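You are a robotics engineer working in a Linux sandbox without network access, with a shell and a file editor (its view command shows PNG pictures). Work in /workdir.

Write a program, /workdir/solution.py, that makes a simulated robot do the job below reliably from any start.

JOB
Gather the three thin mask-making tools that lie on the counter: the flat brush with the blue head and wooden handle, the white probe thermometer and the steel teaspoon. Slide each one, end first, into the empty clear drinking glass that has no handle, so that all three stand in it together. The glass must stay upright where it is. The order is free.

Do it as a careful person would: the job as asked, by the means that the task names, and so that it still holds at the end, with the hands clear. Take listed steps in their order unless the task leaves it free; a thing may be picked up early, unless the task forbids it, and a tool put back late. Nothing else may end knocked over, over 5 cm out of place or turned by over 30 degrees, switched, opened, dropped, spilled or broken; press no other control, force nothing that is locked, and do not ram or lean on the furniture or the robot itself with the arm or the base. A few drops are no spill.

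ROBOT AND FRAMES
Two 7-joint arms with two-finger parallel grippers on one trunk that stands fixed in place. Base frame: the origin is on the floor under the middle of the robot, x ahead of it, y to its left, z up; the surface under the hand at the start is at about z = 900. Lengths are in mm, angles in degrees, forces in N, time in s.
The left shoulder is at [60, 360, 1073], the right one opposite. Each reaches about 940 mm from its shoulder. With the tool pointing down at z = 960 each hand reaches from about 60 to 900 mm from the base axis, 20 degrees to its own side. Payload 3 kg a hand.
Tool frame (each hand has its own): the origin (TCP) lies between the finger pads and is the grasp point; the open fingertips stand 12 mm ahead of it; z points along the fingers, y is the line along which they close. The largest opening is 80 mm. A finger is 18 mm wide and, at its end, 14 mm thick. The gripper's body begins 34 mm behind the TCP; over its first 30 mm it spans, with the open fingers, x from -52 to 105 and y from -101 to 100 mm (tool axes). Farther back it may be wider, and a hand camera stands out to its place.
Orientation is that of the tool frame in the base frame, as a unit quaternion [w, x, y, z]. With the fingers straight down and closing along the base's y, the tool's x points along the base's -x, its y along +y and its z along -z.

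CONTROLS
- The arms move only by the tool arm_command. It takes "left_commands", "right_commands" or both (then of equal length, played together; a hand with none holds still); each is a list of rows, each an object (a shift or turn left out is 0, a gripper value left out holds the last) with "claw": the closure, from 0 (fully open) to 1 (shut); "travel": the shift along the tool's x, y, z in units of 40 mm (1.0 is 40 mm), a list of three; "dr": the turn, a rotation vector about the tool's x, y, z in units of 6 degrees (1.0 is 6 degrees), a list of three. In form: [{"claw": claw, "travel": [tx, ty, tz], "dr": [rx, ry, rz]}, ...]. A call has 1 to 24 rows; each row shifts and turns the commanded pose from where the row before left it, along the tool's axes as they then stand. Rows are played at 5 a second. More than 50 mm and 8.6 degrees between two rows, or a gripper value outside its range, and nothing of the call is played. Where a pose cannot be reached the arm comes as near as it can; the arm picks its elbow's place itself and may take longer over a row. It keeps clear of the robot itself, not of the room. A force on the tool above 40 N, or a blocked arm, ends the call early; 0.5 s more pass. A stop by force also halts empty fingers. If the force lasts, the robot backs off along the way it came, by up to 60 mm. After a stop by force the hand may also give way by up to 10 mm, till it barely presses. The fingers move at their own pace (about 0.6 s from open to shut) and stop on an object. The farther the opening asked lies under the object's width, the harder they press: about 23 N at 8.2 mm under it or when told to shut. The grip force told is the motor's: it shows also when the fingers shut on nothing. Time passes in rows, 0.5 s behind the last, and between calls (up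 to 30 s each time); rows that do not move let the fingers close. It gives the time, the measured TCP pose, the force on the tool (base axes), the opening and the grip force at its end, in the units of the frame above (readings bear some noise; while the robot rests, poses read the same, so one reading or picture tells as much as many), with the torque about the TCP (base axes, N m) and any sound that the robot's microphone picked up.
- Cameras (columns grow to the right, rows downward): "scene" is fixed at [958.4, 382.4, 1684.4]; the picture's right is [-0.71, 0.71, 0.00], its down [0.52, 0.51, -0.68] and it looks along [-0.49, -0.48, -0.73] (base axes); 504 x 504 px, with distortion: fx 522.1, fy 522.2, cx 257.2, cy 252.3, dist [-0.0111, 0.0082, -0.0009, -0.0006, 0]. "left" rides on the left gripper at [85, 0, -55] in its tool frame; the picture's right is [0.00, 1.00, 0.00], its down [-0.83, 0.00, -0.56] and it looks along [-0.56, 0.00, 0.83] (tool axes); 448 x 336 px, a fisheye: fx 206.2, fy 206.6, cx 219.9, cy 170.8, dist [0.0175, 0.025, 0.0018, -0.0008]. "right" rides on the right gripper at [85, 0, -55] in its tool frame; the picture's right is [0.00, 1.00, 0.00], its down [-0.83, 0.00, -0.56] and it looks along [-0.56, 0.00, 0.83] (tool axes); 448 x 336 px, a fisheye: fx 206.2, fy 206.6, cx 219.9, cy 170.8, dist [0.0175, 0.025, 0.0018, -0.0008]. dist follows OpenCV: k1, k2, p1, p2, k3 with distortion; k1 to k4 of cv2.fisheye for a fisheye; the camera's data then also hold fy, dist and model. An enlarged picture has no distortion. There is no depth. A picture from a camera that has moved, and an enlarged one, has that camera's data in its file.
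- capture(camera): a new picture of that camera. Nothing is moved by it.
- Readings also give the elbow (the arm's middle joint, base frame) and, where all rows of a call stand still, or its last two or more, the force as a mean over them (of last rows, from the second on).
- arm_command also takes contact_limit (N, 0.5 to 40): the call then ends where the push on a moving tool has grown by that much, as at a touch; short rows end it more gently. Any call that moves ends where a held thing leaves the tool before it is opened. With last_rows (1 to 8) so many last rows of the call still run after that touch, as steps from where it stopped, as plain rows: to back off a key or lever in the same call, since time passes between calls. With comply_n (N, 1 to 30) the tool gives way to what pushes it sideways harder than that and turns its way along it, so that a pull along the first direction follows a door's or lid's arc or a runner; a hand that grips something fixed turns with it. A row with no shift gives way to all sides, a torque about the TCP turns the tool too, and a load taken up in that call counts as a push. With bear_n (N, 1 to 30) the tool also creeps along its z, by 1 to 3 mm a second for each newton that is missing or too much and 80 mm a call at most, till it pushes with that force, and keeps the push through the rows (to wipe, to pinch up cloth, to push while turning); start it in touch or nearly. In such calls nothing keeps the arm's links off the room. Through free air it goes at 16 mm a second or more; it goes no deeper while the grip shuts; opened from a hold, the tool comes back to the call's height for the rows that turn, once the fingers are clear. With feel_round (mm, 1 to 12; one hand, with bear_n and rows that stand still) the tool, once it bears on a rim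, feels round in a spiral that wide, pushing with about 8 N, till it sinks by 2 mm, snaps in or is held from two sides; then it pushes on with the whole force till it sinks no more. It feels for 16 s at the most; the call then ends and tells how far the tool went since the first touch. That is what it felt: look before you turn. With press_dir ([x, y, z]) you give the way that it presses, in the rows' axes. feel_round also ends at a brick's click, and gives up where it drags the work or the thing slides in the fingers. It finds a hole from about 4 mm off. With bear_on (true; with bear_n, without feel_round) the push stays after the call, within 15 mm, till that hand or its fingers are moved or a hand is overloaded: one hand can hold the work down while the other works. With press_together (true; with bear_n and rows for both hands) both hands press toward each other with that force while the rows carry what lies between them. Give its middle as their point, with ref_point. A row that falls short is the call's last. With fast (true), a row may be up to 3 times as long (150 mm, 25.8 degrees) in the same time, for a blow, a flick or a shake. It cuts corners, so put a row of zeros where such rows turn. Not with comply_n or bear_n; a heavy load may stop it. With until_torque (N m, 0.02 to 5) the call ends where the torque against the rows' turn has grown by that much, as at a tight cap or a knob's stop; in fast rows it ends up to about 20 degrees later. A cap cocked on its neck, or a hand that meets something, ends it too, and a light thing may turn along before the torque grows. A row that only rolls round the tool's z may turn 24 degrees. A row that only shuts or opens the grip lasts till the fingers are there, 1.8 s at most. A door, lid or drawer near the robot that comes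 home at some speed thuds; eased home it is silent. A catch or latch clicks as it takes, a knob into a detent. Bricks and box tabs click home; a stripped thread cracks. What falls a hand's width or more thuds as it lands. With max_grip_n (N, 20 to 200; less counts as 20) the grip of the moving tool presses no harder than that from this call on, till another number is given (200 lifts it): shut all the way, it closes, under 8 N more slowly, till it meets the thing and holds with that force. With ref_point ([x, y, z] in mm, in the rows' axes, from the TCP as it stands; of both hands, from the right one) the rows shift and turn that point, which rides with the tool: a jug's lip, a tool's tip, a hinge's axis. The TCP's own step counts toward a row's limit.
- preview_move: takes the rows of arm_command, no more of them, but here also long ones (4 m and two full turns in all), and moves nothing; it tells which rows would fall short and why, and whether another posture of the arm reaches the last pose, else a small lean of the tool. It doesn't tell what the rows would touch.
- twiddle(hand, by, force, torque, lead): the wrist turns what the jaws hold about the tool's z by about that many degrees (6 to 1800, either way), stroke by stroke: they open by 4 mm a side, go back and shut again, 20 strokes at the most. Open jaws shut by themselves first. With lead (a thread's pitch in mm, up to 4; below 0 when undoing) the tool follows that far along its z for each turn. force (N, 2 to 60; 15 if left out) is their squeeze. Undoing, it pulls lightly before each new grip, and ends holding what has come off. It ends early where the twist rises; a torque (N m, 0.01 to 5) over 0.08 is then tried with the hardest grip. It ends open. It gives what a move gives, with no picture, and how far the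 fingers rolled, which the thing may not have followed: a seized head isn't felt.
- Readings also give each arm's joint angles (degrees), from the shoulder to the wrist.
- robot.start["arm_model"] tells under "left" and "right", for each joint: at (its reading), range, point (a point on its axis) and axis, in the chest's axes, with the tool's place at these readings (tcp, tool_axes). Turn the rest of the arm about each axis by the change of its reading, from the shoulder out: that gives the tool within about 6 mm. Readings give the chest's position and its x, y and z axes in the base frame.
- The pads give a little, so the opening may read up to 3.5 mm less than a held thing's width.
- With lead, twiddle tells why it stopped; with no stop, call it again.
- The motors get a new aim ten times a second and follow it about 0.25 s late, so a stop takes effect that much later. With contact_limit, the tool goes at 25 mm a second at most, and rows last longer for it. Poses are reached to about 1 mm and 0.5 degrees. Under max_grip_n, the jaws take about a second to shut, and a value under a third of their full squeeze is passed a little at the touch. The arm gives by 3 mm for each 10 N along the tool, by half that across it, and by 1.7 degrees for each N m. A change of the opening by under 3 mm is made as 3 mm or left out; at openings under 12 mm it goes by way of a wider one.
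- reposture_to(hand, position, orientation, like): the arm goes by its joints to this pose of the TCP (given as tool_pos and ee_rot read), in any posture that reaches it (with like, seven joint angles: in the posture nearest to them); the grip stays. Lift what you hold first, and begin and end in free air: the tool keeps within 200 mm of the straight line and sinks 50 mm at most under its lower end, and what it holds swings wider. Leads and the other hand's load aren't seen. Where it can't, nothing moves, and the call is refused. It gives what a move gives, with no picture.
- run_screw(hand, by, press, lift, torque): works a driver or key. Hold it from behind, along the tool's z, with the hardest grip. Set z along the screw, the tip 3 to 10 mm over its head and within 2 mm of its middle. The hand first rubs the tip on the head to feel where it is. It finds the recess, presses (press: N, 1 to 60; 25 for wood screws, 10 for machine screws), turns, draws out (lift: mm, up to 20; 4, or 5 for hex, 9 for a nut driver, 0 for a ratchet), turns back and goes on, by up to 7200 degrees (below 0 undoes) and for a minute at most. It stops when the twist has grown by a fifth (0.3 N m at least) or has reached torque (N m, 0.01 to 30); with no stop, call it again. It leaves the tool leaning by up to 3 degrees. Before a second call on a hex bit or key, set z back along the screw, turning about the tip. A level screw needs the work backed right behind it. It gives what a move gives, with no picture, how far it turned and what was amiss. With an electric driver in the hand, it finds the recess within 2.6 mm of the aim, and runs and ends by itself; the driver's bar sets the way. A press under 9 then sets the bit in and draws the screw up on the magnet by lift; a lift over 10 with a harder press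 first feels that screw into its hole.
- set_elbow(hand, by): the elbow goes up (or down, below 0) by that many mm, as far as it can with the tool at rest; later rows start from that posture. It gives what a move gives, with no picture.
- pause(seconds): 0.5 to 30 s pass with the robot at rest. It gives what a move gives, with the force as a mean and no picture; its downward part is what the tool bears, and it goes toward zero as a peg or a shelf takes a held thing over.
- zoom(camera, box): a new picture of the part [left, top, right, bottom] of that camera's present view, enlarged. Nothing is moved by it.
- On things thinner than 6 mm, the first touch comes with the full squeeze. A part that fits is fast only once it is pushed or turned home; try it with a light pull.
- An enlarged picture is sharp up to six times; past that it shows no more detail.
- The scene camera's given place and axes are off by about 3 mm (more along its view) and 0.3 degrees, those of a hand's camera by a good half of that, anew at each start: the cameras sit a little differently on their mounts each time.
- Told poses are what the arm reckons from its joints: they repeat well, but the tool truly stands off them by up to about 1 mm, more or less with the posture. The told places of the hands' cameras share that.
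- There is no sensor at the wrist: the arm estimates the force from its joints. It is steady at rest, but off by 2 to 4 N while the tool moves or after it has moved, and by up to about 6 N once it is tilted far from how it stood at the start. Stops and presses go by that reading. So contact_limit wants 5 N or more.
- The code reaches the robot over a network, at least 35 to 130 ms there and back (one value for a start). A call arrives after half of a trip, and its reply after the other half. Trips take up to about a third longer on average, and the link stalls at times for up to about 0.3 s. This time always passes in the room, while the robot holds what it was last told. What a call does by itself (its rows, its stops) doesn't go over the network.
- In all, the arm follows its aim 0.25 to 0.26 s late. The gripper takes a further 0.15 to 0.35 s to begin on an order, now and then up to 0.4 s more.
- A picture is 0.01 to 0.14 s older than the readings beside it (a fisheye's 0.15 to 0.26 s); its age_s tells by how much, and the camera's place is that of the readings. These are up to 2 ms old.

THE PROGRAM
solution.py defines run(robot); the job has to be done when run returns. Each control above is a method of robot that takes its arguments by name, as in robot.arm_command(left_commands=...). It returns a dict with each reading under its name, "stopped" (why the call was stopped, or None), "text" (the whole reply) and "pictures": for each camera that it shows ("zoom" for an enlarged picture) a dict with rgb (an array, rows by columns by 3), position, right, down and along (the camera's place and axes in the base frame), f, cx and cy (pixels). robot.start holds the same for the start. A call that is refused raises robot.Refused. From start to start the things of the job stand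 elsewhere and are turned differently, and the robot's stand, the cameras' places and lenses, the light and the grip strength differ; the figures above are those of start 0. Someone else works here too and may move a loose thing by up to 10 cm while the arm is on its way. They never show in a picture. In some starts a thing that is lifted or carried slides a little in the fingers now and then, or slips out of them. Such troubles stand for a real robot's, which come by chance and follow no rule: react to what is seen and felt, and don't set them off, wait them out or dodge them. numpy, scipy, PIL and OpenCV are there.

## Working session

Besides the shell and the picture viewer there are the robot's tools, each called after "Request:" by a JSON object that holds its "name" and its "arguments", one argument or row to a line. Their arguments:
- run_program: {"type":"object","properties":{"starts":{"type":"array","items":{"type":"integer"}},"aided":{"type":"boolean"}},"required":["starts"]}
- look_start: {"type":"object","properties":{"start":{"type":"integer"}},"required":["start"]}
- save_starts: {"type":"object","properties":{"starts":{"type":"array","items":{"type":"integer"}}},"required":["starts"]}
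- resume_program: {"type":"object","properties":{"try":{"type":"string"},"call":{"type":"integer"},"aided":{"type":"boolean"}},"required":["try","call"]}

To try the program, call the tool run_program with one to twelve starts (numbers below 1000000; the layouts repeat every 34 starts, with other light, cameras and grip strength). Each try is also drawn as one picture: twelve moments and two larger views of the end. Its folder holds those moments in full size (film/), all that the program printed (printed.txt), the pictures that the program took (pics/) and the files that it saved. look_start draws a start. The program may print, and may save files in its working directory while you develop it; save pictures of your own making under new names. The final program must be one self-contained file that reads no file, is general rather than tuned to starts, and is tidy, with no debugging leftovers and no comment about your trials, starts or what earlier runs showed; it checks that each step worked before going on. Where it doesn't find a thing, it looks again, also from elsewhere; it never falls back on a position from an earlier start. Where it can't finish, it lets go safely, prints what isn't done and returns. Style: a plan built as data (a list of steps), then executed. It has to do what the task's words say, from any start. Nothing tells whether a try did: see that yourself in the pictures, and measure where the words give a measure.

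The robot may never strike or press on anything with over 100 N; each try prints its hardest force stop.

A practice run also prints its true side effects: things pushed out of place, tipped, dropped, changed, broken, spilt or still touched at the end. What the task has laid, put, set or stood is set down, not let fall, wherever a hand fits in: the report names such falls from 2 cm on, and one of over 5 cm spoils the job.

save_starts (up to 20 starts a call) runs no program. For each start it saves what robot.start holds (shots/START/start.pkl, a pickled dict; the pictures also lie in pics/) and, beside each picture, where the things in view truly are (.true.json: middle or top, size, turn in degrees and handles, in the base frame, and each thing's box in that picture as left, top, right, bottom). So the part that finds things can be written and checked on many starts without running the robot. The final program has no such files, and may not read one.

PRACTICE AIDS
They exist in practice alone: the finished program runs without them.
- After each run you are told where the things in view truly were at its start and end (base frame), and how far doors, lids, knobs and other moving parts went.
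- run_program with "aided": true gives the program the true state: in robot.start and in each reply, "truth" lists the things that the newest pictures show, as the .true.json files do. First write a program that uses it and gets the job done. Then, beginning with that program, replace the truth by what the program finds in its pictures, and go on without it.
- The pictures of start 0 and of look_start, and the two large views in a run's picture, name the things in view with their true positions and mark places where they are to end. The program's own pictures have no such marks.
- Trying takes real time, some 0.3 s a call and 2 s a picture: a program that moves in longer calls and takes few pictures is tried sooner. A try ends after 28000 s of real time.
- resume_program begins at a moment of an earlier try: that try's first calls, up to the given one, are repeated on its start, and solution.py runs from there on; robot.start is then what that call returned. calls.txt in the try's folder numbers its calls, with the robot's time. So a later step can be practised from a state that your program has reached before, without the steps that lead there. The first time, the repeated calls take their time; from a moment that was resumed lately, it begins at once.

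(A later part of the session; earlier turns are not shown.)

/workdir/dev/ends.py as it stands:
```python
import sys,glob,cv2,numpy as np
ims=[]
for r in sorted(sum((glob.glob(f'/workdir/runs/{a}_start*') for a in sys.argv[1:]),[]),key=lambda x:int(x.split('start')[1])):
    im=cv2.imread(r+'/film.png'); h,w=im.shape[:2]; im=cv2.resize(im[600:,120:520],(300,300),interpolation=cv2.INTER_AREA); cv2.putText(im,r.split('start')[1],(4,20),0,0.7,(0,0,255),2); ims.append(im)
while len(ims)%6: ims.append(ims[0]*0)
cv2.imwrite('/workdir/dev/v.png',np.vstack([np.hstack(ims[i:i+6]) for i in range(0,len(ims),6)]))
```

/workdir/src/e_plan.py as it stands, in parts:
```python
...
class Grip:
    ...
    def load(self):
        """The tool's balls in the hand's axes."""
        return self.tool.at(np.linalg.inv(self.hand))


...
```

Request:
{"name": "run_program", "arguments": {
  "starts": [83,84,85,86,87,88]
}}

```text
start 83: the program ran to its end; ended at 403 s after 152 calls; force stops 0; side effects: none; picture: runs/044_start83/film.png
truly, at the start (base frame, mm): flat brush middle [687.0, 10.0, 906.0], turned -58.0 degrees; tumbler middle [847.0, -32.0, 946.0], turned -101.0 degrees; probe thermometer middle [683.0, -364.0, 907.0], turned 17.0 degrees; teaspoon middle [608.0, 215.0, 907.0], turned -85.0 degrees
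truly, at the end (base frame, mm): flat brush middle [836.0, -1.0, 1011.0], turned 150.0 degrees; tumbler middle [847.0, -32.0, 946.0], turned -101.0 degrees; probe thermometer middle [817.0, -42.0, 990.0], turned -2.0 degrees; teaspoon middle [856.0, -36.0, 969.0], turned -26.0 degrees
truly, parts that move: left cupboard door turns from 0 (shut) to 108 (open) degrees: 0 at the start, 0 to 0 on the way, 0 at the end; inner ring knob turns from 0 (shut) to 150 (open) degrees: 0 at the start, 0 to 0 on the way, 0 at the end; blender speed dial turns from 0 (shut) to 100 (open) degrees: 0 at the start, 0 to 0 on the way, 0 at the end; right cupboard door turns from 0 (shut) to 108 (open) degrees: 0 at the start, 0 to 0 on the way, 0 at the end; outer ring knob turns from 0 (shut) to 150 (open) degrees: 0 at the start, 0 to 0 on the way, 0 at the end
Done: all three tools stand in the glass.

start 84: the program ran to its end; ended at 363 s after 142 calls; force stops 0; side effects: none; picture: runs/044_start84/film.png
truly, at the start (base frame, mm): flat brush middle [782.0, -264.0, 906.0], turned 83.0 degrees; tumbler middle [701.0, 77.0, 946.0], turned 163.0 degrees; probe thermometer middle [621.0, -103.0, 907.0], turned 93.0 degrees; teaspoon middle [623.0, 422.0, 907.0], turned 60.0 degrees
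truly, at the end (base frame, mm): flat brush middle [671.0, 96.0, 1000.0], turned 127.0 degrees; tumbler middle [701.0, 77.0, 946.0], turned 163.0 degrees; probe thermometer middle [699.0, 44.0, 990.0], turned 63.0 degrees; teaspoon middle [711.0, 76.0, 969.0], turned -19.0 degrees
truly, parts that move: left cupboard door turns from 0 (shut) to 108 (open) degrees: 0 at the start, 0 to 0 on the way, 0 at the end; inner ring knob turns from 0 (shut) to 150 (open) degrees: 0 at the start, 0 to 0 on the way, 0 at the end; right cupboard door turns from 0 (shut) to 108 (open) degrees: 0 at the start, 0 to 0 on the way, 0 at the end
Done: all three tools stand in the glass.

start 85: the program ran to its end; ended at 404 s after 162 calls; force stops 0; side effects: none; picture: runs/044_start85/film.png
truly, at the start (base frame, mm): flat brush middle [739.0, -167.0, 906.0], turned 152.0 degrees; tumbler middle [772.0, 55.0, 946.0], turned 85.0 degrees; probe thermometer middle [684.0, -408.0, 907.0], turned 138.0 degrees; teaspoon middle [642.0, 26.0, 907.0], turned -162.0 degrees
truly, at the end (base frame, mm): flat brush middle [741.0, 45.0, 997.0], turned -153.0 degrees; tumbler middle [772.0, 55.0, 946.0], turned 86.0 degrees; probe thermometer middle [779.0, 87.0, 990.0], turned -84.0 degrees; teaspoon middle [777.0, 43.0, 969.0], turned -30.0 degrees
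truly, parts that move: right cupboard door turns from 0 (shut) to 108 (open) degrees: 0 at the start, 0 to 0 on the way, 0 at the end; blender speed dial turns from 0 (shut) to 100 (open) degrees: 0 at the start, 0 to 0 on the way, 0 at the end; inner ring knob turns from 0 (shut) to 150 (open) degrees: 0 at the start, 0 to 0 on the way, 0 at the end; outer ring knob turns from 0 (shut) to 150 (open) degrees: 0 at the start, 0 to 0 on the way, 0 at the end; blender drive coupling turns from 0 (shut) to 360 (open) degrees: -0 at the start, -0 to -0 on the way, -0 at the end
Done: all three tools stand in the glass.

start 86: the program ran to its end; ended at 322 s after 124 calls; force stops 0; side effects: none; picture: runs/044_start86/film.png
truly, at the start (base frame, mm): flat brush middle [793.0, -242.0, 906.0], turned 75.0 degrees; tumbler middle [679.0, 58.0, 946.0], turned 85.0 degrees; probe thermometer middle [605.0, -318.0, 907.0], turned 137.0 degrees; teaspoon middle [730.0, 409.0, 907.0], turned 90.0 degrees; inner ring knob middle [921.0, -344.0, 958.0], turned to 0.0 degrees (shut 0.0, open 150.0); blender jug middle [961.0, -117.0, 1011.0], turned -15.0 degrees
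truly, at the end (base frame, mm): flat brush middle [656.0, 84.0, 999.0], turned 114.0 degrees; tumbler middle [679.0, 58.0, 946.0], turned 85.0 degrees; probe thermometer middle [712.0, 53.0, 991.0], turned 145.0 degrees; teaspoon middle [688.0, 53.0, 969.0], turned -48.0 degrees
truly, parts that move: inner ring knob turns from 0 (shut) to 150 (open) degrees: 0 at the start, 0 to 0 on the way, 0 at the end; left cupboard door turns from 0 (shut) to 108 (open) degrees: 0 at the start, 0 to 0 on the way, 0 at the end; outer ring knob turns from 0 (shut) to 150 (open) degrees: 0 at the start, 0 to 0 on the way, 0 at the end
Done: all three tools stand in the glass.

start 87: the program ran to its end; ended at 800 s after 349 calls; force stops 0; side effects: none; picture: runs/044_start87/film.png
truly, at the start (base frame, mm): flat brush middle [572.0, -229.0, 906.0], turned 83.0 degrees; tumbler middle [638.0, -34.0, 946.0], turned 83.0 degrees; probe thermometer middle [709.0, -466.0, 907.0], turned 64.0 degrees; teaspoon middle [633.0, 364.0, 907.0], turned -37.0 degrees
truly, at the end (base frame, mm): flat brush middle [645.0, -67.0, 997.0], turned -65.0 degrees; tumbler middle [638.0, -34.0, 946.0], turned 83.0 degrees; probe thermometer middle [613.0, -14.0, 990.0], turned -19.0 degrees; teaspoon middle [646.0, -24.0, 969.0], turned 86.0 degrees
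truly, parts that move: left cupboard door turns from 0 (shut) to 108 (open) degrees: 0 at the start, 0 to 0 on the way, 0 at the end; inner ring knob turns from 0 (shut) to 150 (open) degrees: 0 at the start, 0 to 0 on the way, 0 at the end; right cupboard door turns from 0 (shut) to 108 (open) degrees: 0 at the start, 0 to 0 on the way, 0 at the end; outer ring knob turns from 0 (shut) to 150 (open) degrees: 0 at the start, 0 to 0 on the way, 0 at the end
Trouble: stopped in row 11 (left hand): the held thing left the tool; the commanded pose is now the measured one
Trouble: stopped in row 4 (right hand): the held thing left the tool; the commanded pose is now the measured one
Trouble: stopped in row 4 (right hand): the held thing left the tool; the commanded pose is now the measured one
Trouble: stopped in row 4 (right hand): the held thing left the tool; the commanded pose is now the measured one
Trouble: stopped in row 4 (right hand): the held thing left the tool; the commanded pose is now the measured one
Done: all three tools stand in the glass.

start 88: the program ran to its end; ended at 333 s after 126 calls; force stops 0; side effects: none; picture: runs/044_start88/film.png
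truly, at the start (base frame, mm): flat brush middle [679.0, -99.0, 906.0], turned -141.0 degrees; tumbler middle [698.0, 48.0, 946.0], turned -63.0 degrees; probe thermometer middle [729.0, -451.0, 907.0], turned -111.0 degrees; teaspoon middle [615.0, 368.0, 907.0], turned -155.0 degrees
truly, at the end (base frame, mm): flat brush middle [732.0, 46.0, 1000.0], turned -25.0 degrees; tumbler middle [698.0, 48.0, 946.0], turned -63.0 degrees; probe thermometer middle [681.0, 73.0, 988.0], turned -54.0 degrees; teaspoon middle [705.0, 34.0, 970.0], turned -20.0 degrees
truly, parts that move: left cupboard door turns from 0 (shut) to 108 (open) degrees: 0 at the start, 0 to 0 on the way, 0 at the end; inner ring knob turns from 0 (shut) to 150 (open) degrees: 0 at the start, 0 to 0 on the way, 0 at the end; right cupboard door turns from 0 (shut) to 108 (open) degrees: 0 at the start, 0 to 0 on the way, 0 at the end; outer ring knob turns from 0 (shut) to 150 (open) degrees: 0 at the start, 0 to 0 on the way, 0 at the end
Done: all three tools stand in the glass.
```

```bash
cd /workdir && python3 dev/ends.py 043 044
```

```text
(no output)
```

View /workdir/dev/v.png

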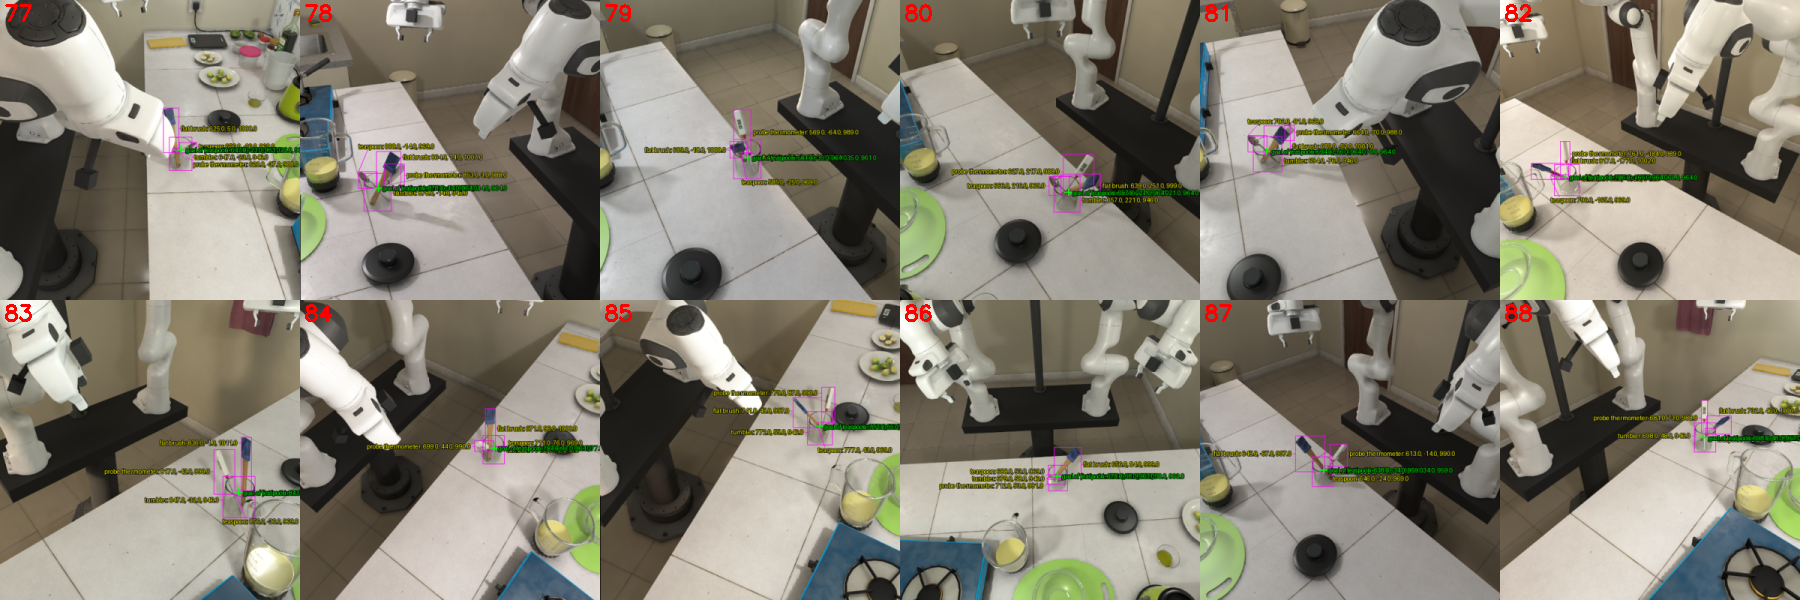

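```bash
cd /workdir && python3 - <<'E'
import cv2,numpy as np,json,glob,re
r='runs/044_start87'
C=[l.split() for l in open(r+'/calls.txt') if l.strip()]
C=[(int(c[0]),float(c[1]),c[3]) for c in C if c[0].isdigit()]
print([ (c[0],c[1]) for c in C if c[2]=='pause'])
# zoom pictures taken with a hand camera very low over the counter: the look between the fingers
ims=[]
for f in sorted(glob.glob(r+'/pics/*_zoom.json')):
    d=json.load(open(f)); p=d.get('position')
    if p and p[2]<1035:
        im=cv2.resize(cv2.imread(f[:-5]+'.png'),(240,240),interpolation=cv2.INTER_AREA); cv2.putText(im,f.split('/')[-1][:3],(4,18),0,0.6,(0,0,255),2); ims.append(im)
print(len(ims))
ims=ims[:16]
while len(ims)%8: ims.append(ims[0]*0)
cv2.imwrite('dev/v.png',np.vstack([np.hstack(ims[i:i+8]) for i in range(0,len(ims),8)]))
E
```

```text
[(1, 1.6), (44, 80.5), (111, 232.6), (165, 341.8), (184, 399.4), (235, 531.2), (257, 591.9), (292, 668.5), (341, 790.0)]
13
```

View /workdir/dev/v.png

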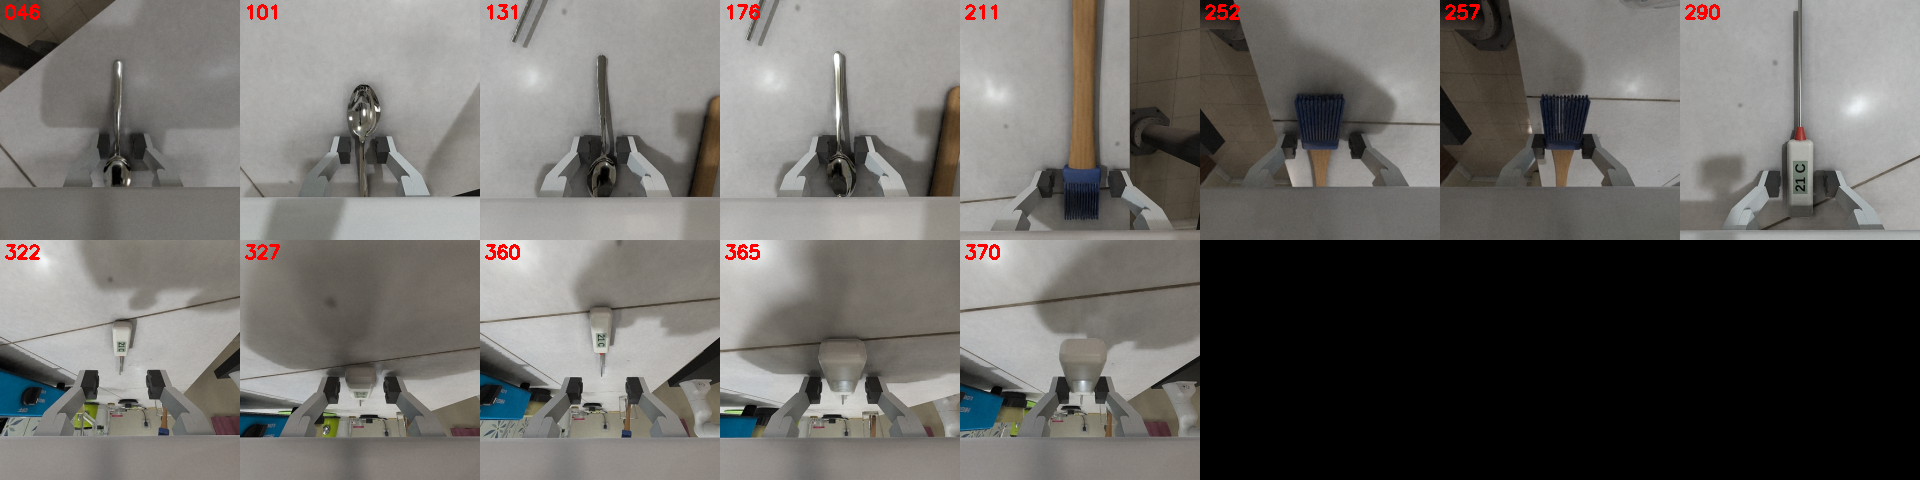

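```bash
cd /workdir && md5sum solution.py dev/final_v2.py && wc -l solution.py && ls && ls dev | head -80
```

```text
26205109f7130d7da9597234fe6efa29  solution.py
26205109f7130d7da9597234fe6efa29  dev/final_v2.py
1750 solution.py
dev
pics
runs
shots
solution.py
src
start0
a.txt
b.txt
base0.py
base28.txt
ed.py
ends.py
fake_eyes.py
final_v1.py
final_v2.py
g_try.py
g_try2.py
geo.py
last.py
log.sh
m_left_0.png
m_left_1.png
m_left_2.png
m_right_0.png
m_right_1.png
m_right_2.png
m_scene_0.png
m_scene_1.png
m_scene_2.png
mk.sh
mk_aided.sh
mm.py
mont.py
new24.txt
new28.txt
none_2_70.pkl
none_3_50.pkl
none_3_70.pkl
o0.txt
o1.txt
o2.txt
old24.txt
p28.py
rep.py
show.py
showlog.py
sol_aided_009.py
spy.py
src_bak1
src_bak2
src_v1
summ.py
t1.py
t10.py
t11.py
t12.py
t13.py
t14.py
t15.py
t16.py
t17.py
t18.py
t19.py
t2.py
t20.py
t21.py
t22.py
t23.py
t24.py
t25.py
t26.py
t27.py
t28.py
t29.py
t3.py
t30.py
t31.py
t32.py
t33.py
t34.py
t35.py
t36.py
t37.py
t38.py
t39.py
t4.py
```

```bash
cd /workdir && sed -n 1,420p solution.py
```

```text
"""Stand the flat brush, the probe thermometer and the teaspoon in the drinking glass.

Lengths are in mm and angles in degrees. A pose is a 4 x 4 matrix in the base frame.
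"""
from collections import Counter
from contextlib import suppress
from dataclasses import dataclass, field
from itertools import product

import cv2
import numpy as np
from scipy import ndimage
from scipy.spatial import cKDTree
from scipy.spatial.transform import Rotation

TOP = 900.0
UP = np.array([0.0, 0.0, 1.0])
DOWN = np.diag([-1.0, 1.0, -1.0])
SIDES = {"left": 1, "right": -1}


class Trouble(Exception):
    """A step did not work out."""


def other(side):
    return "left" if side == "right" else "right"


# ---------------------------------------------------------------- geometry

def turn(vector):
    """Rotation matrices for rotation vectors in degrees."""
    vector = np.asarray(vector, float)
    flat = Rotation.from_rotvec(vector.reshape(-1, 3), degrees=True).as_matrix()
    return flat.reshape(vector.shape + (3,))


def about(axis, angle):
    return turn(np.asarray(angle, float)[..., None] * np.eye(3)["xyz".index(axis)])


def turn_of(matrix):
    """Rotation vectors in degrees for rotation matrices."""
    flat = Rotation.from_matrix(matrix.reshape(-1, 3, 3)).as_rotvec(degrees=True)
    return flat.reshape(matrix.shape[:-1])


def pose(rotation=np.eye(3), position=(0, 0, 0)):
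    rotation, position = np.asarray(rotation, float), np.asarray(position, float)
    out = np.zeros(np.broadcast_shapes(rotation.shape[:-2], position.shape[:-1]) + (4, 4))
    out[..., :3, :3], out[..., :3, 3], out[..., 3, 3] = rotation, position, 1
    return out


def shifted(poses, shift):
    return pose(poses[..., :3, :3], poses[..., :3, 3] + shift)


def backed(poses, distance):
    """Hand poses drawn back along their fingers."""
    return shifted(poses, -distance * poses[..., :3, 2])


def place(poses, points):
    """Points given in the poses' own axes, in the base frame."""
    return points @ np.swapaxes(poses[..., :3, :3], -1, -2) + poses[..., None, :3, 3]


def length(vectors):
    return np.sqrt(np.einsum("...i,...i", vectors, vectors))


def unit(vectors):
    return vectors / np.maximum(length(vectors), 1e-9)[..., None]


def heading(vectors):
    return np.degrees(np.arctan2(vectors[..., 1], vectors[..., 0]))


def wrapped(angle):
    return (angle + 180) % 360 - 180


def combinations(*ranges):
    return np.array(list(product(*ranges)), float)


def within(poses, goal, distance, angle):
    off = np.linalg.inv(poses) @ goal
    return (length(off[..., :3, 3]) < distance) & (length(turn_of(off[..., :3, :3])) < angle)


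def circle(radius, count, height=0.0):
    angles = np.linspace(0, 2 * np.pi, count, endpoint=False)
    return np.stack([radius * np.cos(angles), radius * np.sin(angles), np.full(count, height)], -1)


def resampled(line, step):
    """Rows at even steps along a line; its first three columns give the length."""
    line = np.asarray(line, float)
    run = np.append(0, np.cumsum(length(np.diff(line[:, :3], axis=0))))
    marks = np.linspace(0, run[-1], max(2, int(run[-1] / step) + 1))
    return np.stack([np.interp(marks, run, column) for column in line.T], -1)


def balls(points, radius):
    return np.concatenate([points, np.broadcast_to(radius, points.shape[:-1])[..., None]], -1)


def swing_twist(rotation):
    """A hand's orientation as a swing away from pointing down, after a twist about the vertical."""
    along = rotation[..., 2]
    tilt = np.degrees(np.arccos(np.clip(-along[..., 2], -1, 1)))
    swing = unit(np.cross(along, UP)) * tilt[..., None]
    return swing, heading((turn(-swing) @ rotation @ DOWN)[..., 0])


def between(first, last, share, laps=0):
    """Poses at these shares of the way; laps adds whole turns to the twist."""
    share = np.asarray(share, float)
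    (swing0, twist0), (swing1, twist1) = swing_twist(first[..., :3, :3]), swing_twist(last[..., :3, :3])
    twist = twist0[..., None] + (wrapped(twist1 - twist0) + 360 * laps)[..., None] * share

    def mix(a, b):
        return a[..., None, :] + (b - a)[..., None, :] * share[:, None]

    return pose(turn(mix(swing0, swing1)) @ about("z", twist) @ DOWN, mix(first[..., :3, 3], last[..., :3, 3]))


def refined(way, step, angle):
    """The way with poses put in between, so that no step is longer than given."""
    out = [way[:1]]
    for first, last in zip(way[:-1], way[1:]):
        span = max(length(last[:3, 3] - first[:3, 3]) / step,
                   length(turn_of(first[:3, :3].T @ last[:3, :3])) / angle)
        count = max(1, int(np.ceil(span)))
        out.append(between(first, last, np.arange(1, count + 1) / count))
    return np.concatenate(out)


# ---------------------------------------------------------------- the things

GLASS_FLOOR, GLASS_HEIGHT, GLASS_WALL = 11.0, 92.0, 2.6
GLASS_INSIDE = (32.0, 36.4)
RIM_RADIUS, RIM_HEIGHT = 37.7, 91.0


@dataclass
class Attitude:
    """A way for a tool to lie, and how it can be pinched then."""
    holds: list         # x of a grip, the end (+1 or -1) that then goes into the glass, how much worse than the best
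    rolls: tuple        # how far the hand may lean sideways when it grips
    slants: dict = field(default_factory=dict)      # x of a grip: the least and the most that the fingers may slant
    lie: np.ndarray = field(default_factory=pose)   # the tool's pose in axes that lie flat on the counter


@dataclass
class Tool:
    """A tool in its own axes: x along it to the working end, z up from the counter when it lies face up."""
    name: str
    sections: list      # x, half width, bottom, top
    attitudes: list

    def __post_init__(self):
        self.sections = np.array(self.sections, float)
        self.half = self.sections[-1, 0]
        rows = []
        for x in np.linspace(2 - self.half, self.half - 2, int(self.half / 2.5)):
            width, bottom, top = self.section(x)
            radius = max(1.7, min(width, (top - bottom) / 2, self.half - abs(x)))
            spread = max(0.0, width - radius)
            across = np.linspace(-spread, spread, 1 + int(np.ceil(spread / 4.5))) if spread > 1 else [0.0]
            rows += [(x, y, (bottom + top) / 2, radius) for y in across]
        self.balls = np.array(rows)

    def section(self, x):
        return [np.interp(x, self.sections[:, 0], column) for column in self.sections[:, 1:].T]

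    def spine(self, x):
        _, bottom, top = self.section(x)
        return np.stack([x, np.zeros_like(x), (bottom + top) / 2], -1)

    def tip(self, end):
        return self.spine(np.array(end * self.half))

    def width(self, x):
        """What the pads meet when they shut at x."""
        return 2 * self.section(x + np.linspace(-8, 8, 9))[0].max()

    def attitude(self, lies):
        return max(self.attitudes, key=lambda attitude: attitude.lie[2, :3] @ lies[2, :3])

    def at(self, poses):
        return balls(place(poses, self.balls[:, :3]), self.balls[:, 3])


# The spoon is best held by its neck: the bowl, squeezed edge to edge, can flip out of the fingers.
SPOON = Tool("teaspoon",
             [(-70, 2, 1.5, 3.5), (-66, 4.9, 1, 3.2), (-55, 4.7, 0, 2.3), (-40, 4.1, 2, 4.3), (-20, 3.2, 5.3, 7.6),
              (0, 2.4, 8.8, 11), (18, 1.8, 11.5, 14), (25, 3, 11, 13), (30, 7.5, 7, 12), (38, 12.5, 2, 12),
              (48, 14, 0, 11), (58, 12, 2, 11), (66, 7, 6, 10), (70, 2, 8, 10)],
             [Attitude([(15, -1, 0), (48, -1, 35)], rolls=(0, -4, 4), slants={15: (10, 30), 48: (-12, 12)}),
              Attitude([(-45, 1, 0), (-57, 1, 3)], rolls=(0, -4, 4),
                       lie=pose(about("y", 4.4) @ about("x", 180), (0, 0, 15.4)))])
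BRUSH = Tool("flat brush",
             [(-103, 2.5, 1, 9), (-100, 6.5, 0.5, 9.5), (-95, 8.5, 0.5, 9.5), (-10, 8.5, 0.5, 9.5),
              (20, 10.2, 0.5, 9.5), (45.5, 13, 0.5, 9.5), (46, 17.5, 0, 11), (61, 17.5, 0, 11), (62, 16.7, 1, 10),
              (103, 16.7, 1, 10)],
             [Attitude([(53, -1, 0), (-50, 1, 20), (-75, 1, 20)], rolls=(0, -5, 5))])
THERMOMETER = Tool("probe thermometer",
                   [(-98, 9, 2, 13), (-95, 12, 0, 15), (-26, 12, 0, 15), (-23.2, 9, 2, 13), (-23, 5.5, 2, 13),
                    (-11.2, 3.5, 4, 11), (-11, 1.75, 5.7, 9.3), (98, 1.75, 5.7, 9.3)],
                   [Attitude([(-60, 1, 0), (-42, 1, 1), (-80, 1, 1), (30, -1, 24), (55, -1, 25)],
                             rolls=(0, -6, 6, -11, 11))])
TOOLS = {tool.name: tool for tool in (SPOON, BRUSH, THERMOMETER)}


def glass_inside(height):
    return np.interp(height, (GLASS_FLOOR, GLASS_HEIGHT), GLASS_INSIDE)


def wall_gap(tool_balls):
    """Least distance from the glass's wall; the balls are given from the middle of its foot."""
    radius, height = np.hypot(tool_balls[..., 0], tool_balls[..., 1]), tool_balls[..., 2]
    inward = glass_inside(height) - radius
    over_rim = np.hypot(np.maximum(np.abs(inward + GLASS_WALL / 2) - GLASS_WALL / 2, 0), height - GLASS_HEIGHT)
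    return (np.where(height < GLASS_HEIGHT, inward, over_rim) - tool_balls[..., 3]).min(-1)


NOTHING = np.zeros((0, 4))
GLASS_BALLS = np.concatenate([balls(circle(RIM_RADIUS, count, z), 2.0) for count, z in ((40, 90), (28, 81), (28, 72))]
                             + [balls(circle(glass_inside(z) - 5, 14, z), 9.0) for z in (12, 28, 44, 59)])
JUG_HANDLE = resampled([(64, 0, 191), (102, 0, 190), (102, 0, 117), (56, 0, 87)], 9)
JUG_BALLS = np.concatenate([balls(np.outer((25, 60, 95, 130, 165), UP), 61.0), balls(circle(61, 28, 217), 7.0),
                            balls(circle(50, 18, 198), 13.0), balls(JUG_HANDLE, 11.0)])
LID_BALLS = np.concatenate([balls(circle(57, 22, 11), 13.0), balls(circle(36, 10, 13), 13.0), [(0, 0, 27, 24)]])


@dataclass
class World:
    """What the robot knows of the counter."""
    glass: np.ndarray = None                        # the middle of its foot
    lying: dict = field(default_factory=dict)       # tool's name: pose on the counter
    standing: dict = field(default_factory=dict)    # tool's name: pose in the glass
    clutter: np.ndarray = field(default_factory=NOTHING.copy)  # balls that cover everything else
    idle_arm: dict = field(default_factory=dict)    # working side: balls that cover the other arm
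    edge: float = 0.0                               # x of the counter's front edge

    def obstacles(self, side=None, tool=None):
        """Balls that cover all that this side's arm must not touch when it works with this tool."""
        parts = [self.clutter, self.idle_arm.get(side, NOTHING)]
        parts += [TOOLS[name].at(at) for name, at in {**self.lying, **self.standing}.items() if TOOLS[name] is not tool]
        if self.glass is not None:
            parts.append(GLASS_BALLS + np.append(self.glass, 0))
        return np.concatenate(parts)


# ---------------------------------------------------------------- the arm's model

ELBOW, STRETCHED = 3, 28.0
CAMERA = pose(about("y", -34.4), (85, 0, -55))
FINGER_BOXES = [((-9, 0, -6), (9, 14, 12)), ((-10, 4, -20), (10, 22, -6)), ((-11, 10, -35), (11, 26, -18))]
HAND_BOXES = [((-20, -102, -125), (20, 102, -34)), ((-53, -17, -84), (-27, 17, -45)),
              ((75, -16, -84), (109, 16, -50)), ((20, -12, -98), (80, 12, -68)),
              ((-46, -90, -150), (46, 90, -108)), ((-48, -48, -265), (48, 48, -108))]
HAND_BALLS = np.array([(0, -55, -65, 70), (0, 55, -65, 70), (0, -40, -10, 35), (0, 40, -10, 35), (80, 0, -70, 40),
                       (0, 0, -140, 80), (0, 0, -220, 70)], float)
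HAND_CORNERS = np.array([corner for box in HAND_BOXES for corner in product(*zip(*box))], float)


def hand_gap(hands, opening, obstacles):
    """Least distance from the hand, at each of these poses, to obstacle balls."""
    flat = hands.reshape(-1, 4, 4).astype(np.float32)
    gaps = np.full(len(flat), 99.0, np.float32)
    middles = flat[:, :3, 3] - 100 * flat[:, :3, 2]
    side = np.array([0, opening / 2, 0])
    boxes = np.array([np.array(box) + side for box in FINGER_BOXES] + HAND_BOXES, np.float32)
    for lo in range(0, len(flat), 512):
        part = slice(lo, lo + 512)
        near = length(obstacles[:, :3].astype(np.float32) - middles[part, None]) < 225 + obstacles[:, 3]
        which, ball = np.nonzero(near)
        which += lo
        offsets = obstacles[ball, :3].astype(np.float32) - flat[which, :3, 3]
        local = np.einsum("ni,nij->nj", offsets, flat[which, :3, :3])
        local[:, 1] = np.abs(local[:, 1])
        least = np.full(len(local), 999, np.float32)
        for low, high in boxes:
            least = np.minimum(least, length(np.maximum(np.maximum(low - local, local - high), 0)))
        np.minimum.at(gaps, which, least - obstacles[ball, 3].astype(np.float32))
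    return gaps.reshape(hands.shape[:-2])


def hand_height(hands):
    """How far the hand's body is above the counter."""
    return (hands[..., 2, :3] @ HAND_CORNERS.T).min(-1) + hands[..., 2, 3] - TOP


def ball_gap(these, those):
    """Least distance between each set of balls in these and the balls in those."""
    flat = these.reshape((-1,) + these.shape[-2:]).astype(np.float32)
    gaps = np.full(len(flat), 99.0)
    if len(flat) == 0:
        return gaps.reshape(these.shape[:-2])
    reach = those[:, 3:] + flat[..., 3].max() + 60
    near = (those[:, :3] > flat[..., :3].min((0, 1)) - reach) & (those[:, :3] < flat[..., :3].max((0, 1)) + reach)
    those = those[near.all(1)]
    for radius in np.unique(np.ceil(those[:, 3])):
        tree = cKDTree(those[np.ceil(those[:, 3]) == radius, :3])
        apart = tree.query(flat[..., :3], distance_upper_bound=radius + flat[..., 3].max() + 60)[0]
        gaps = np.minimum(gaps, (apart - flat[..., 3]).min(1) - radius)
    return gaps.reshape(these.shape[:-2])


class ArmModel:
    """The joints of one arm, worked out for many postures at once."""

    def __init__(self, start, side):
        model = start["arm_model"][side]
        chest = pose(np.array(start["chest axes"]).T, start["chest position"])
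        self.rest = np.array(model["at"], float)
        self.low, self.high = np.array(model["range"], float).T
        self.low[ELBOW] = STRETCHED
        self.points = place(chest, np.array(model["point"], float))
        self.axes = unit(np.array(model["axis"], float) @ chest[:3, :3].T)
        self.hand = chest @ pose(np.array(model["tool_axes"]).T, model["tcp"])
        self.cross = np.swapaxes(np.cross(self.axes[:, None], np.eye(3)), 1, 2)
        self.shoulder = self.points[0]

    def forward(self, joints):
        """The hand's poses, and the places and axes of the joints."""
        angles = np.radians(joints - self.rest)[..., None, None]
        turns = np.eye(3) + np.sin(angles) * self.cross + (1 - np.cos(angles)) * (self.cross @ self.cross)
        rotation, point = np.eye(3), self.points[0]
        points, axes = np.empty((2,) + joints.shape + (3,))
        for i, following in enumerate([*self.points[1:], self.hand[:3, 3]]):
            rotation = rotation @ turns[..., i, :, :]
            points[..., i, :], axes[..., i, :] = point, rotation @ self.axes[i]
            point = point + rotation @ (following - self.points[i])
        return pose(rotation @ self.hand[:3, :3], point), points, axes

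    def follow(self, joints, ways):
        """Joint angles along each way, and by how much each way is missed at the worst."""
        joints = np.broadcast_to(joints, (len(ways), 7)).copy()
        track, miss = [], np.zeros(len(ways))
        for goal in np.swapaxes(ways, 0, 1):
            for _ in range(3):
                hand, points, axes = self.forward(joints)
                twist = np.cross(np.swapaxes(hand[:, :3, :3], 1, 2), np.swapaxes(goal[:, :3, :3], 1, 2)).sum(1) / 2
                error = np.concatenate([goal[:, :3, 3] - hand[:, :3, 3], 250 * twist], 1)
                jacobian = np.concatenate([np.cross(axes, hand[:, None, :3, 3] - points), 250 * axes], 2)
                square = np.swapaxes(jacobian, 1, 2) @ jacobian + 100 * np.eye(6)
                change = np.degrees(jacobian @ np.linalg.solve(square, error[..., None]))[..., 0]
                joints = np.clip(joints + np.clip(change, -25, 25), self.low, self.high)
            miss = np.maximum(miss, length(error))
            track.append(joints)
        return np.stack(track, 1), miss

    def slack(self, joints):
        """How far the joints are from their ends."""
        return np.minimum(joints - self.low, self.high - joints).min(-1)

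    def reach(self, ways):
        """Like follow, but setting out for each way from an easy posture that faces it."""
        ends = ways[:, -1]
        facing = heading(ends[:, :3, 3] - 150 * ends[:, :3, 2] - self.shoulder)
        joints = np.tile([0.0, 10, 0, 100, 0, 70, (self.low[6] + self.high[6]) / 2], (len(ways), 1))
        joints[:, 0] = facing * np.sign(self.axes[0, 2])
        lead_in = between(self.forward(joints)[0], ways[:, 0], np.arange(1, 9) / 8)
        return self.follow(self.follow(joints, lead_in)[0][:, -1], ways)

    def links(self, joints):
        """Balls that cover the arm from the elbow to the wrist."""
        points = self.forward(joints)[1]
        shares = np.linspace(0, 1, 6)[:, None]
        centres = points[..., [ELBOW], :] * (1 - shares) + points[..., [ELBOW + 1], :] * shares
        return balls(centres, np.array([90.0, 75, 70, 75, 80, 90]))

    def cover(self, joints):
        """Balls that cover the arm and its hand."""
        hand = self.forward(joints)[0]
        return np.concatenate([self.links(joints), balls(place(hand, HAND_BALLS[:, :3]), HAND_BALLS[:, 3])])


# ---------------------------------------------------------------- cameras

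CAMERAS = ("scene", *SIDES)


def project(picture, points):
    """Pixels (column, row) of points in a picture; points behind the camera land far outside."""
    axes = np.array([picture["right"], picture["down"], picture["along"]], np.float32)
    x, y, z = np.moveaxis((points - picture["position"]).astype(np.float32) @ axes.T, -1, 0)
    if picture.get("model") == "fisheye":
        off_axis = np.hypot(x, y) + 1e-6
        angle = np.arctan2(off_axis, z)
        scale = angle * np.polyval([*picture["dist"][::-1], 1], np.minimum(angle, 1.6) ** 2) / off_axis
    else:
        scale = 1 / np.maximum(z, 1e-3)
        if "dist" in picture:
            scale = scale * np.polyval([*picture["dist"][1::-1], 1], np.minimum((x * x + y * y) * scale ** 2, 1))
    return np.stack([picture["cx"] + picture["f"] * x * scale,
                     picture["cy"] + picture.get("fy", picture["f"]) * y * scale], -1).astype(np.float32)


def aimed(position, target):
    """The hand's pose that puts its camera at a position, looking at a target."""
    along = unit(np.asarray(target) - position)
    rotation = about("z", heading(along)) @ about("y", -np.degrees(np.arccos(-along[2]))) @ DOWN
    return pose(rotation, position) @ np.linalg.inv(CAMERA)


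class Cameras:
    """Takes enlarged pictures of places on the counter."""

    def __init__(self, body, arms):
        self.body, self.arms = body, arms
        self.lenses = body.robot.start["pictures"]
```

Request:
{"name": "run_program", "arguments": {
  "starts": [89,90,91,92,93,94]
}}

```text
start 89: the program ran to its end; ended at 460 s after 180 calls; force stops 0; side effects: none; picture: runs/045_start89/film.png
truly, at the start (base frame, mm): flat brush middle [700.0, -242.0, 906.0], turned -171.0 degrees; tumbler middle [789.0, 58.0, 946.0], turned -137.0 degrees; probe thermometer middle [683.0, -371.0, 907.0], turned -35.0 degrees; teaspoon middle [674.0, 418.0, 907.0], turned -21.0 degrees
truly, at the end (base frame, mm): flat brush middle [774.0, 90.0, 1000.0], turned 137.0 degrees; tumbler middle [789.0, 58.0, 946.0], turned -137.0 degrees; probe thermometer middle [760.0, 67.0, 988.0], turned -25.0 degrees; teaspoon middle [797.0, 53.0, 969.0], turned -33.0 degrees
truly, parts that move: left cupboard door turns from 0 (shut) to 108 (open) degrees: 0 at the start, 0 to 0 on the way, 0 at the end; blender speed dial turns from 0 (shut) to 100 (open) degrees: 0 at the start, 0 to 0 on the way, 0 at the end; inner ring knob turns from 0 (shut) to 150 (open) degrees: 0 at the start, 0 to 0 on the way, 0 at the end; outer ring knob turns from 0 (shut) to 150 (open) degrees: 0 at the start, 0 to 0 on the way, 0 at the end
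Trouble: stopped in row 4 (left hand): the held thing left the tool; the commanded pose is now the measured one
Done: all three tools stand in the glass.

start 90: the program ran to its end; ended at 356 s after 129 calls; force stops 0; side effects: none; picture: runs/045_start90/film.png
truly, at the start (base frame, mm): flat brush middle [649.0, -42.0, 906.0], turned -107.0 degrees; tumbler middle [763.0, 24.0, 946.0], turned 84.0 degrees; probe thermometer middle [781.0, -379.0, 907.0], turned 65.0 degrees; teaspoon middle [696.0, 255.0, 907.0], turned 177.0 degrees
truly, at the end (base frame, mm): flat brush middle [747.0, 56.0, 1003.0], turned 143.0 degrees; tumbler middle [763.0, 24.0, 946.0], turned 84.0 degrees; probe thermometer middle [733.0, 33.0, 988.0], turned -28.0 degrees; teaspoon middle [772.0, 21.0, 969.0], turned -18.0 degrees
truly, parts that move: left cupboard door turns from 0 (shut) to 108 (open) degrees: 0 at the start, 0 to 0 on the way, 0 at the end; inner ring knob turns from 0 (shut) to 150 (open) degrees: 0 at the start, 0 to 0 on the way, 0 at the end; right cupboard door turns from 0 (shut) to 108 (open) degrees: 0 at the start, 0 to 0 on the way, 0 at the end; outer ring knob turns from 0 (shut) to 150 (open) degrees: 0 at the start, 0 to 0 on the way, 0 at the end
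Done: all three tools stand in the glass.

start 91: the program ran to its end; ended at 423 s after 172 calls; force stops 0; side effects: none; picture: runs/045_start91/film.png
truly, at the start (base frame, mm): flat brush middle [551.0, -60.0, 906.0], turned 93.0 degrees; tumbler middle [654.0, 50.0, 946.0], turned -115.0 degrees; probe thermometer middle [713.0, -128.0, 907.0], turned 134.0 degrees; teaspoon middle [724.0, 358.0, 907.0], turned -103.0 degrees; blender lid middle [855.0, 250.0, 922.0], turned -90.0 degrees
truly, at the end (base frame, mm): flat brush middle [624.0, 69.0, 1000.0], turned 127.0 degrees; tumbler middle [654.0, 50.0, 946.0], turned -115.0 degrees; probe thermometer middle [627.0, 33.0, 989.0], turned 17.0 degrees; teaspoon middle [664.0, 52.0, 969.0], turned -5.0 degrees
truly, parts that move: left cupboard door turns from 0 (shut) to 108 (open) degrees: 0 at the start, 0 to 0 on the way, 0 at the end; blender speed dial turns from 0 (shut) to 100 (open) degrees: 0 at the start, 0 to 0 on the way, 0 at the end; right cupboard door turns from 0 (shut) to 108 (open) degrees: 0 at the start, 0 to 0 on the way, 0 at the end; inner ring knob turns from 0 (shut) to 150 (open) degrees: 0 at the start, 0 to 0 on the way, 0 at the end
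Trouble: stopped in row 4 (left hand): the held thing left the tool; the commanded pose is now the measured one
Done: all three tools stand in the glass.

start 92: the program ran to its end; ended at 333 s after 125 calls; force stops 0; side effects: none; picture: runs/045_start92/film.png
truly, at the start (base frame, mm): flat brush middle [648.0, -28.0, 906.0], turned 178.0 degrees; tumbler middle [820.0, 54.0, 946.0], turned -101.0 degrees; probe thermometer middle [744.0, -287.0, 907.0], turned -44.0 degrees; teaspoon middle [601.0, 210.0, 907.0], turned -12.0 degrees
truly, at the end (base frame, mm): flat brush middle [795.0, 77.0, 998.0], turned 125.0 degrees; tumbler middle [820.0, 54.0, 946.0], turned -101.0 degrees; probe thermometer middle [853.0, 63.0, 992.0], turned 167.0 degrees; teaspoon middle [831.0, 56.0, 970.0], turned -26.0 degrees
truly, parts that move: left cupboard door turns from 0 (shut) to 108 (open) degrees: 0 at the start, 0 to 0 on the way, 0 at the end; blender speed dial turns from 0 (shut) to 100 (open) degrees: 0 at the start, 0 to 0 on the way, 0 at the end; blender drive coupling turns from 0 (shut) to 360 (open) degrees: -0 at the start, -0 to -0 on the way, -0 at the end; right cupboard door turns from 0 (shut) to 108 (open) degrees: 0 at the start, 0 to 0 on the way, 0 at the end; inner ring knob turns from 0 (shut) to 150 (open) degrees: 0 at the start, 0 to 0 on the way, 0 at the end
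Done: all three tools stand in the glass.

start 93: the program ran to its end; ended at 427 s after 163 calls; force stops 0; side effects: none; picture: runs/045_start93/film.png
truly, at the start (base frame, mm): flat brush middle [605.0, -35.0, 906.0], turned -85.0 degrees; tumbler middle [762.0, 21.0, 946.0], turned -15.0 degrees; probe thermometer middle [652.0, -336.0, 907.0], turned 70.0 degrees; teaspoon middle [626.0, 172.0, 907.0], turned -128.0 degrees
truly, at the end (base frame, mm): flat brush middle [734.0, 3.0, 997.0], turned -139.0 degrees; tumbler middle [762.0, 21.0, 946.0], turned -15.0 degrees; probe thermometer middle [752.0, 40.0, 995.0], turned -52.0 degrees; teaspoon middle [771.0, 10.0, 969.0], turned -8.0 degrees
truly, parts that move: inner ring knob turns from 0 (shut) to 150 (open) degrees: 0 at the start, 0 to 0 on the way, 0 at the end; right cupboard door turns from 0 (shut) to 108 (open) degrees: 0 at the start, 0 to 0 on the way, 0 at the end; outer ring knob turns from 0 (shut) to 150 (open) degrees: 0 at the start, 0 to 0 on the way, 0 at the end
Trouble: stopped in row 4 (right hand): the held thing left the tool; the commanded pose is now the measured one
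Done: all three tools stand in the glass.

start 94: the program ran to its end; ended at 366 s after 162 calls; force stops 0; side effects: none; picture: runs/045_start94/film.png
truly, at the start (base frame, mm): flat brush middle [701.0, 13.0, 906.0], turned 70.0 degrees; tumbler middle [848.0, 57.0, 946.0], turned 98.0 degrees; probe thermometer middle [771.0, -189.0, 907.0], turned 146.0 degrees; teaspoon middle [693.0, 230.0, 907.0], turned -44.0 degrees
truly, at the end (base frame, mm): flat brush middle [822.0, 78.0, 1008.0], turned -58.0 degrees; tumbler middle [848.0, 57.0, 946.0], turned 98.0 degrees; probe thermometer middle [838.0, 60.0, 1003.0], turned 32.0 degrees; teaspoon middle [860.0, 62.0, 969.0], turned -12.0 degrees
truly, parts that move: left cupboard door turns from 0 (shut) to 108 (open) degrees: 0 at the start, 0 to 0 on the way, 0 at the end; blender speed dial turns from 0 (shut) to 100 (open) degrees: 0 at the start, 0 to 0 on the way, 0 at the end; inner ring knob turns from 0 (shut) to 150 (open) degrees: 0 at the start, 0 to 0 on the way, 0 at the end; right cupboard door turns from 0 (shut) to 108 (open) degrees: 0 at the start, 0 to 0 on the way, 0 at the end; outer ring knob turns from 0 (shut) to 150 (open) degrees: 0 at the start, 0 to 0 on the way, 0 at the end
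Done: all three tools stand in the glass.
```

```bash
cd /workdir && python3 dev/ends.py 045 && for s in 89 91 93; do echo "== $s"; cat runs/045_start$s/printed.txt; done
```

```text
== 89
Trouble: stopped in row 4 (left hand): the held thing left the tool; the commanded pose is now the measured one
Done: all three tools stand in the glass.
== 91
Trouble: stopped in row 4 (left hand): the held thing left the tool; the commanded pose is now the measured one
Done: all three tools stand in the glass.
== 93
Trouble: stopped in row 4 (right hand): the held thing left the tool; the commanded pose is now the measured one
Done: all three tools stand in the glass.
```

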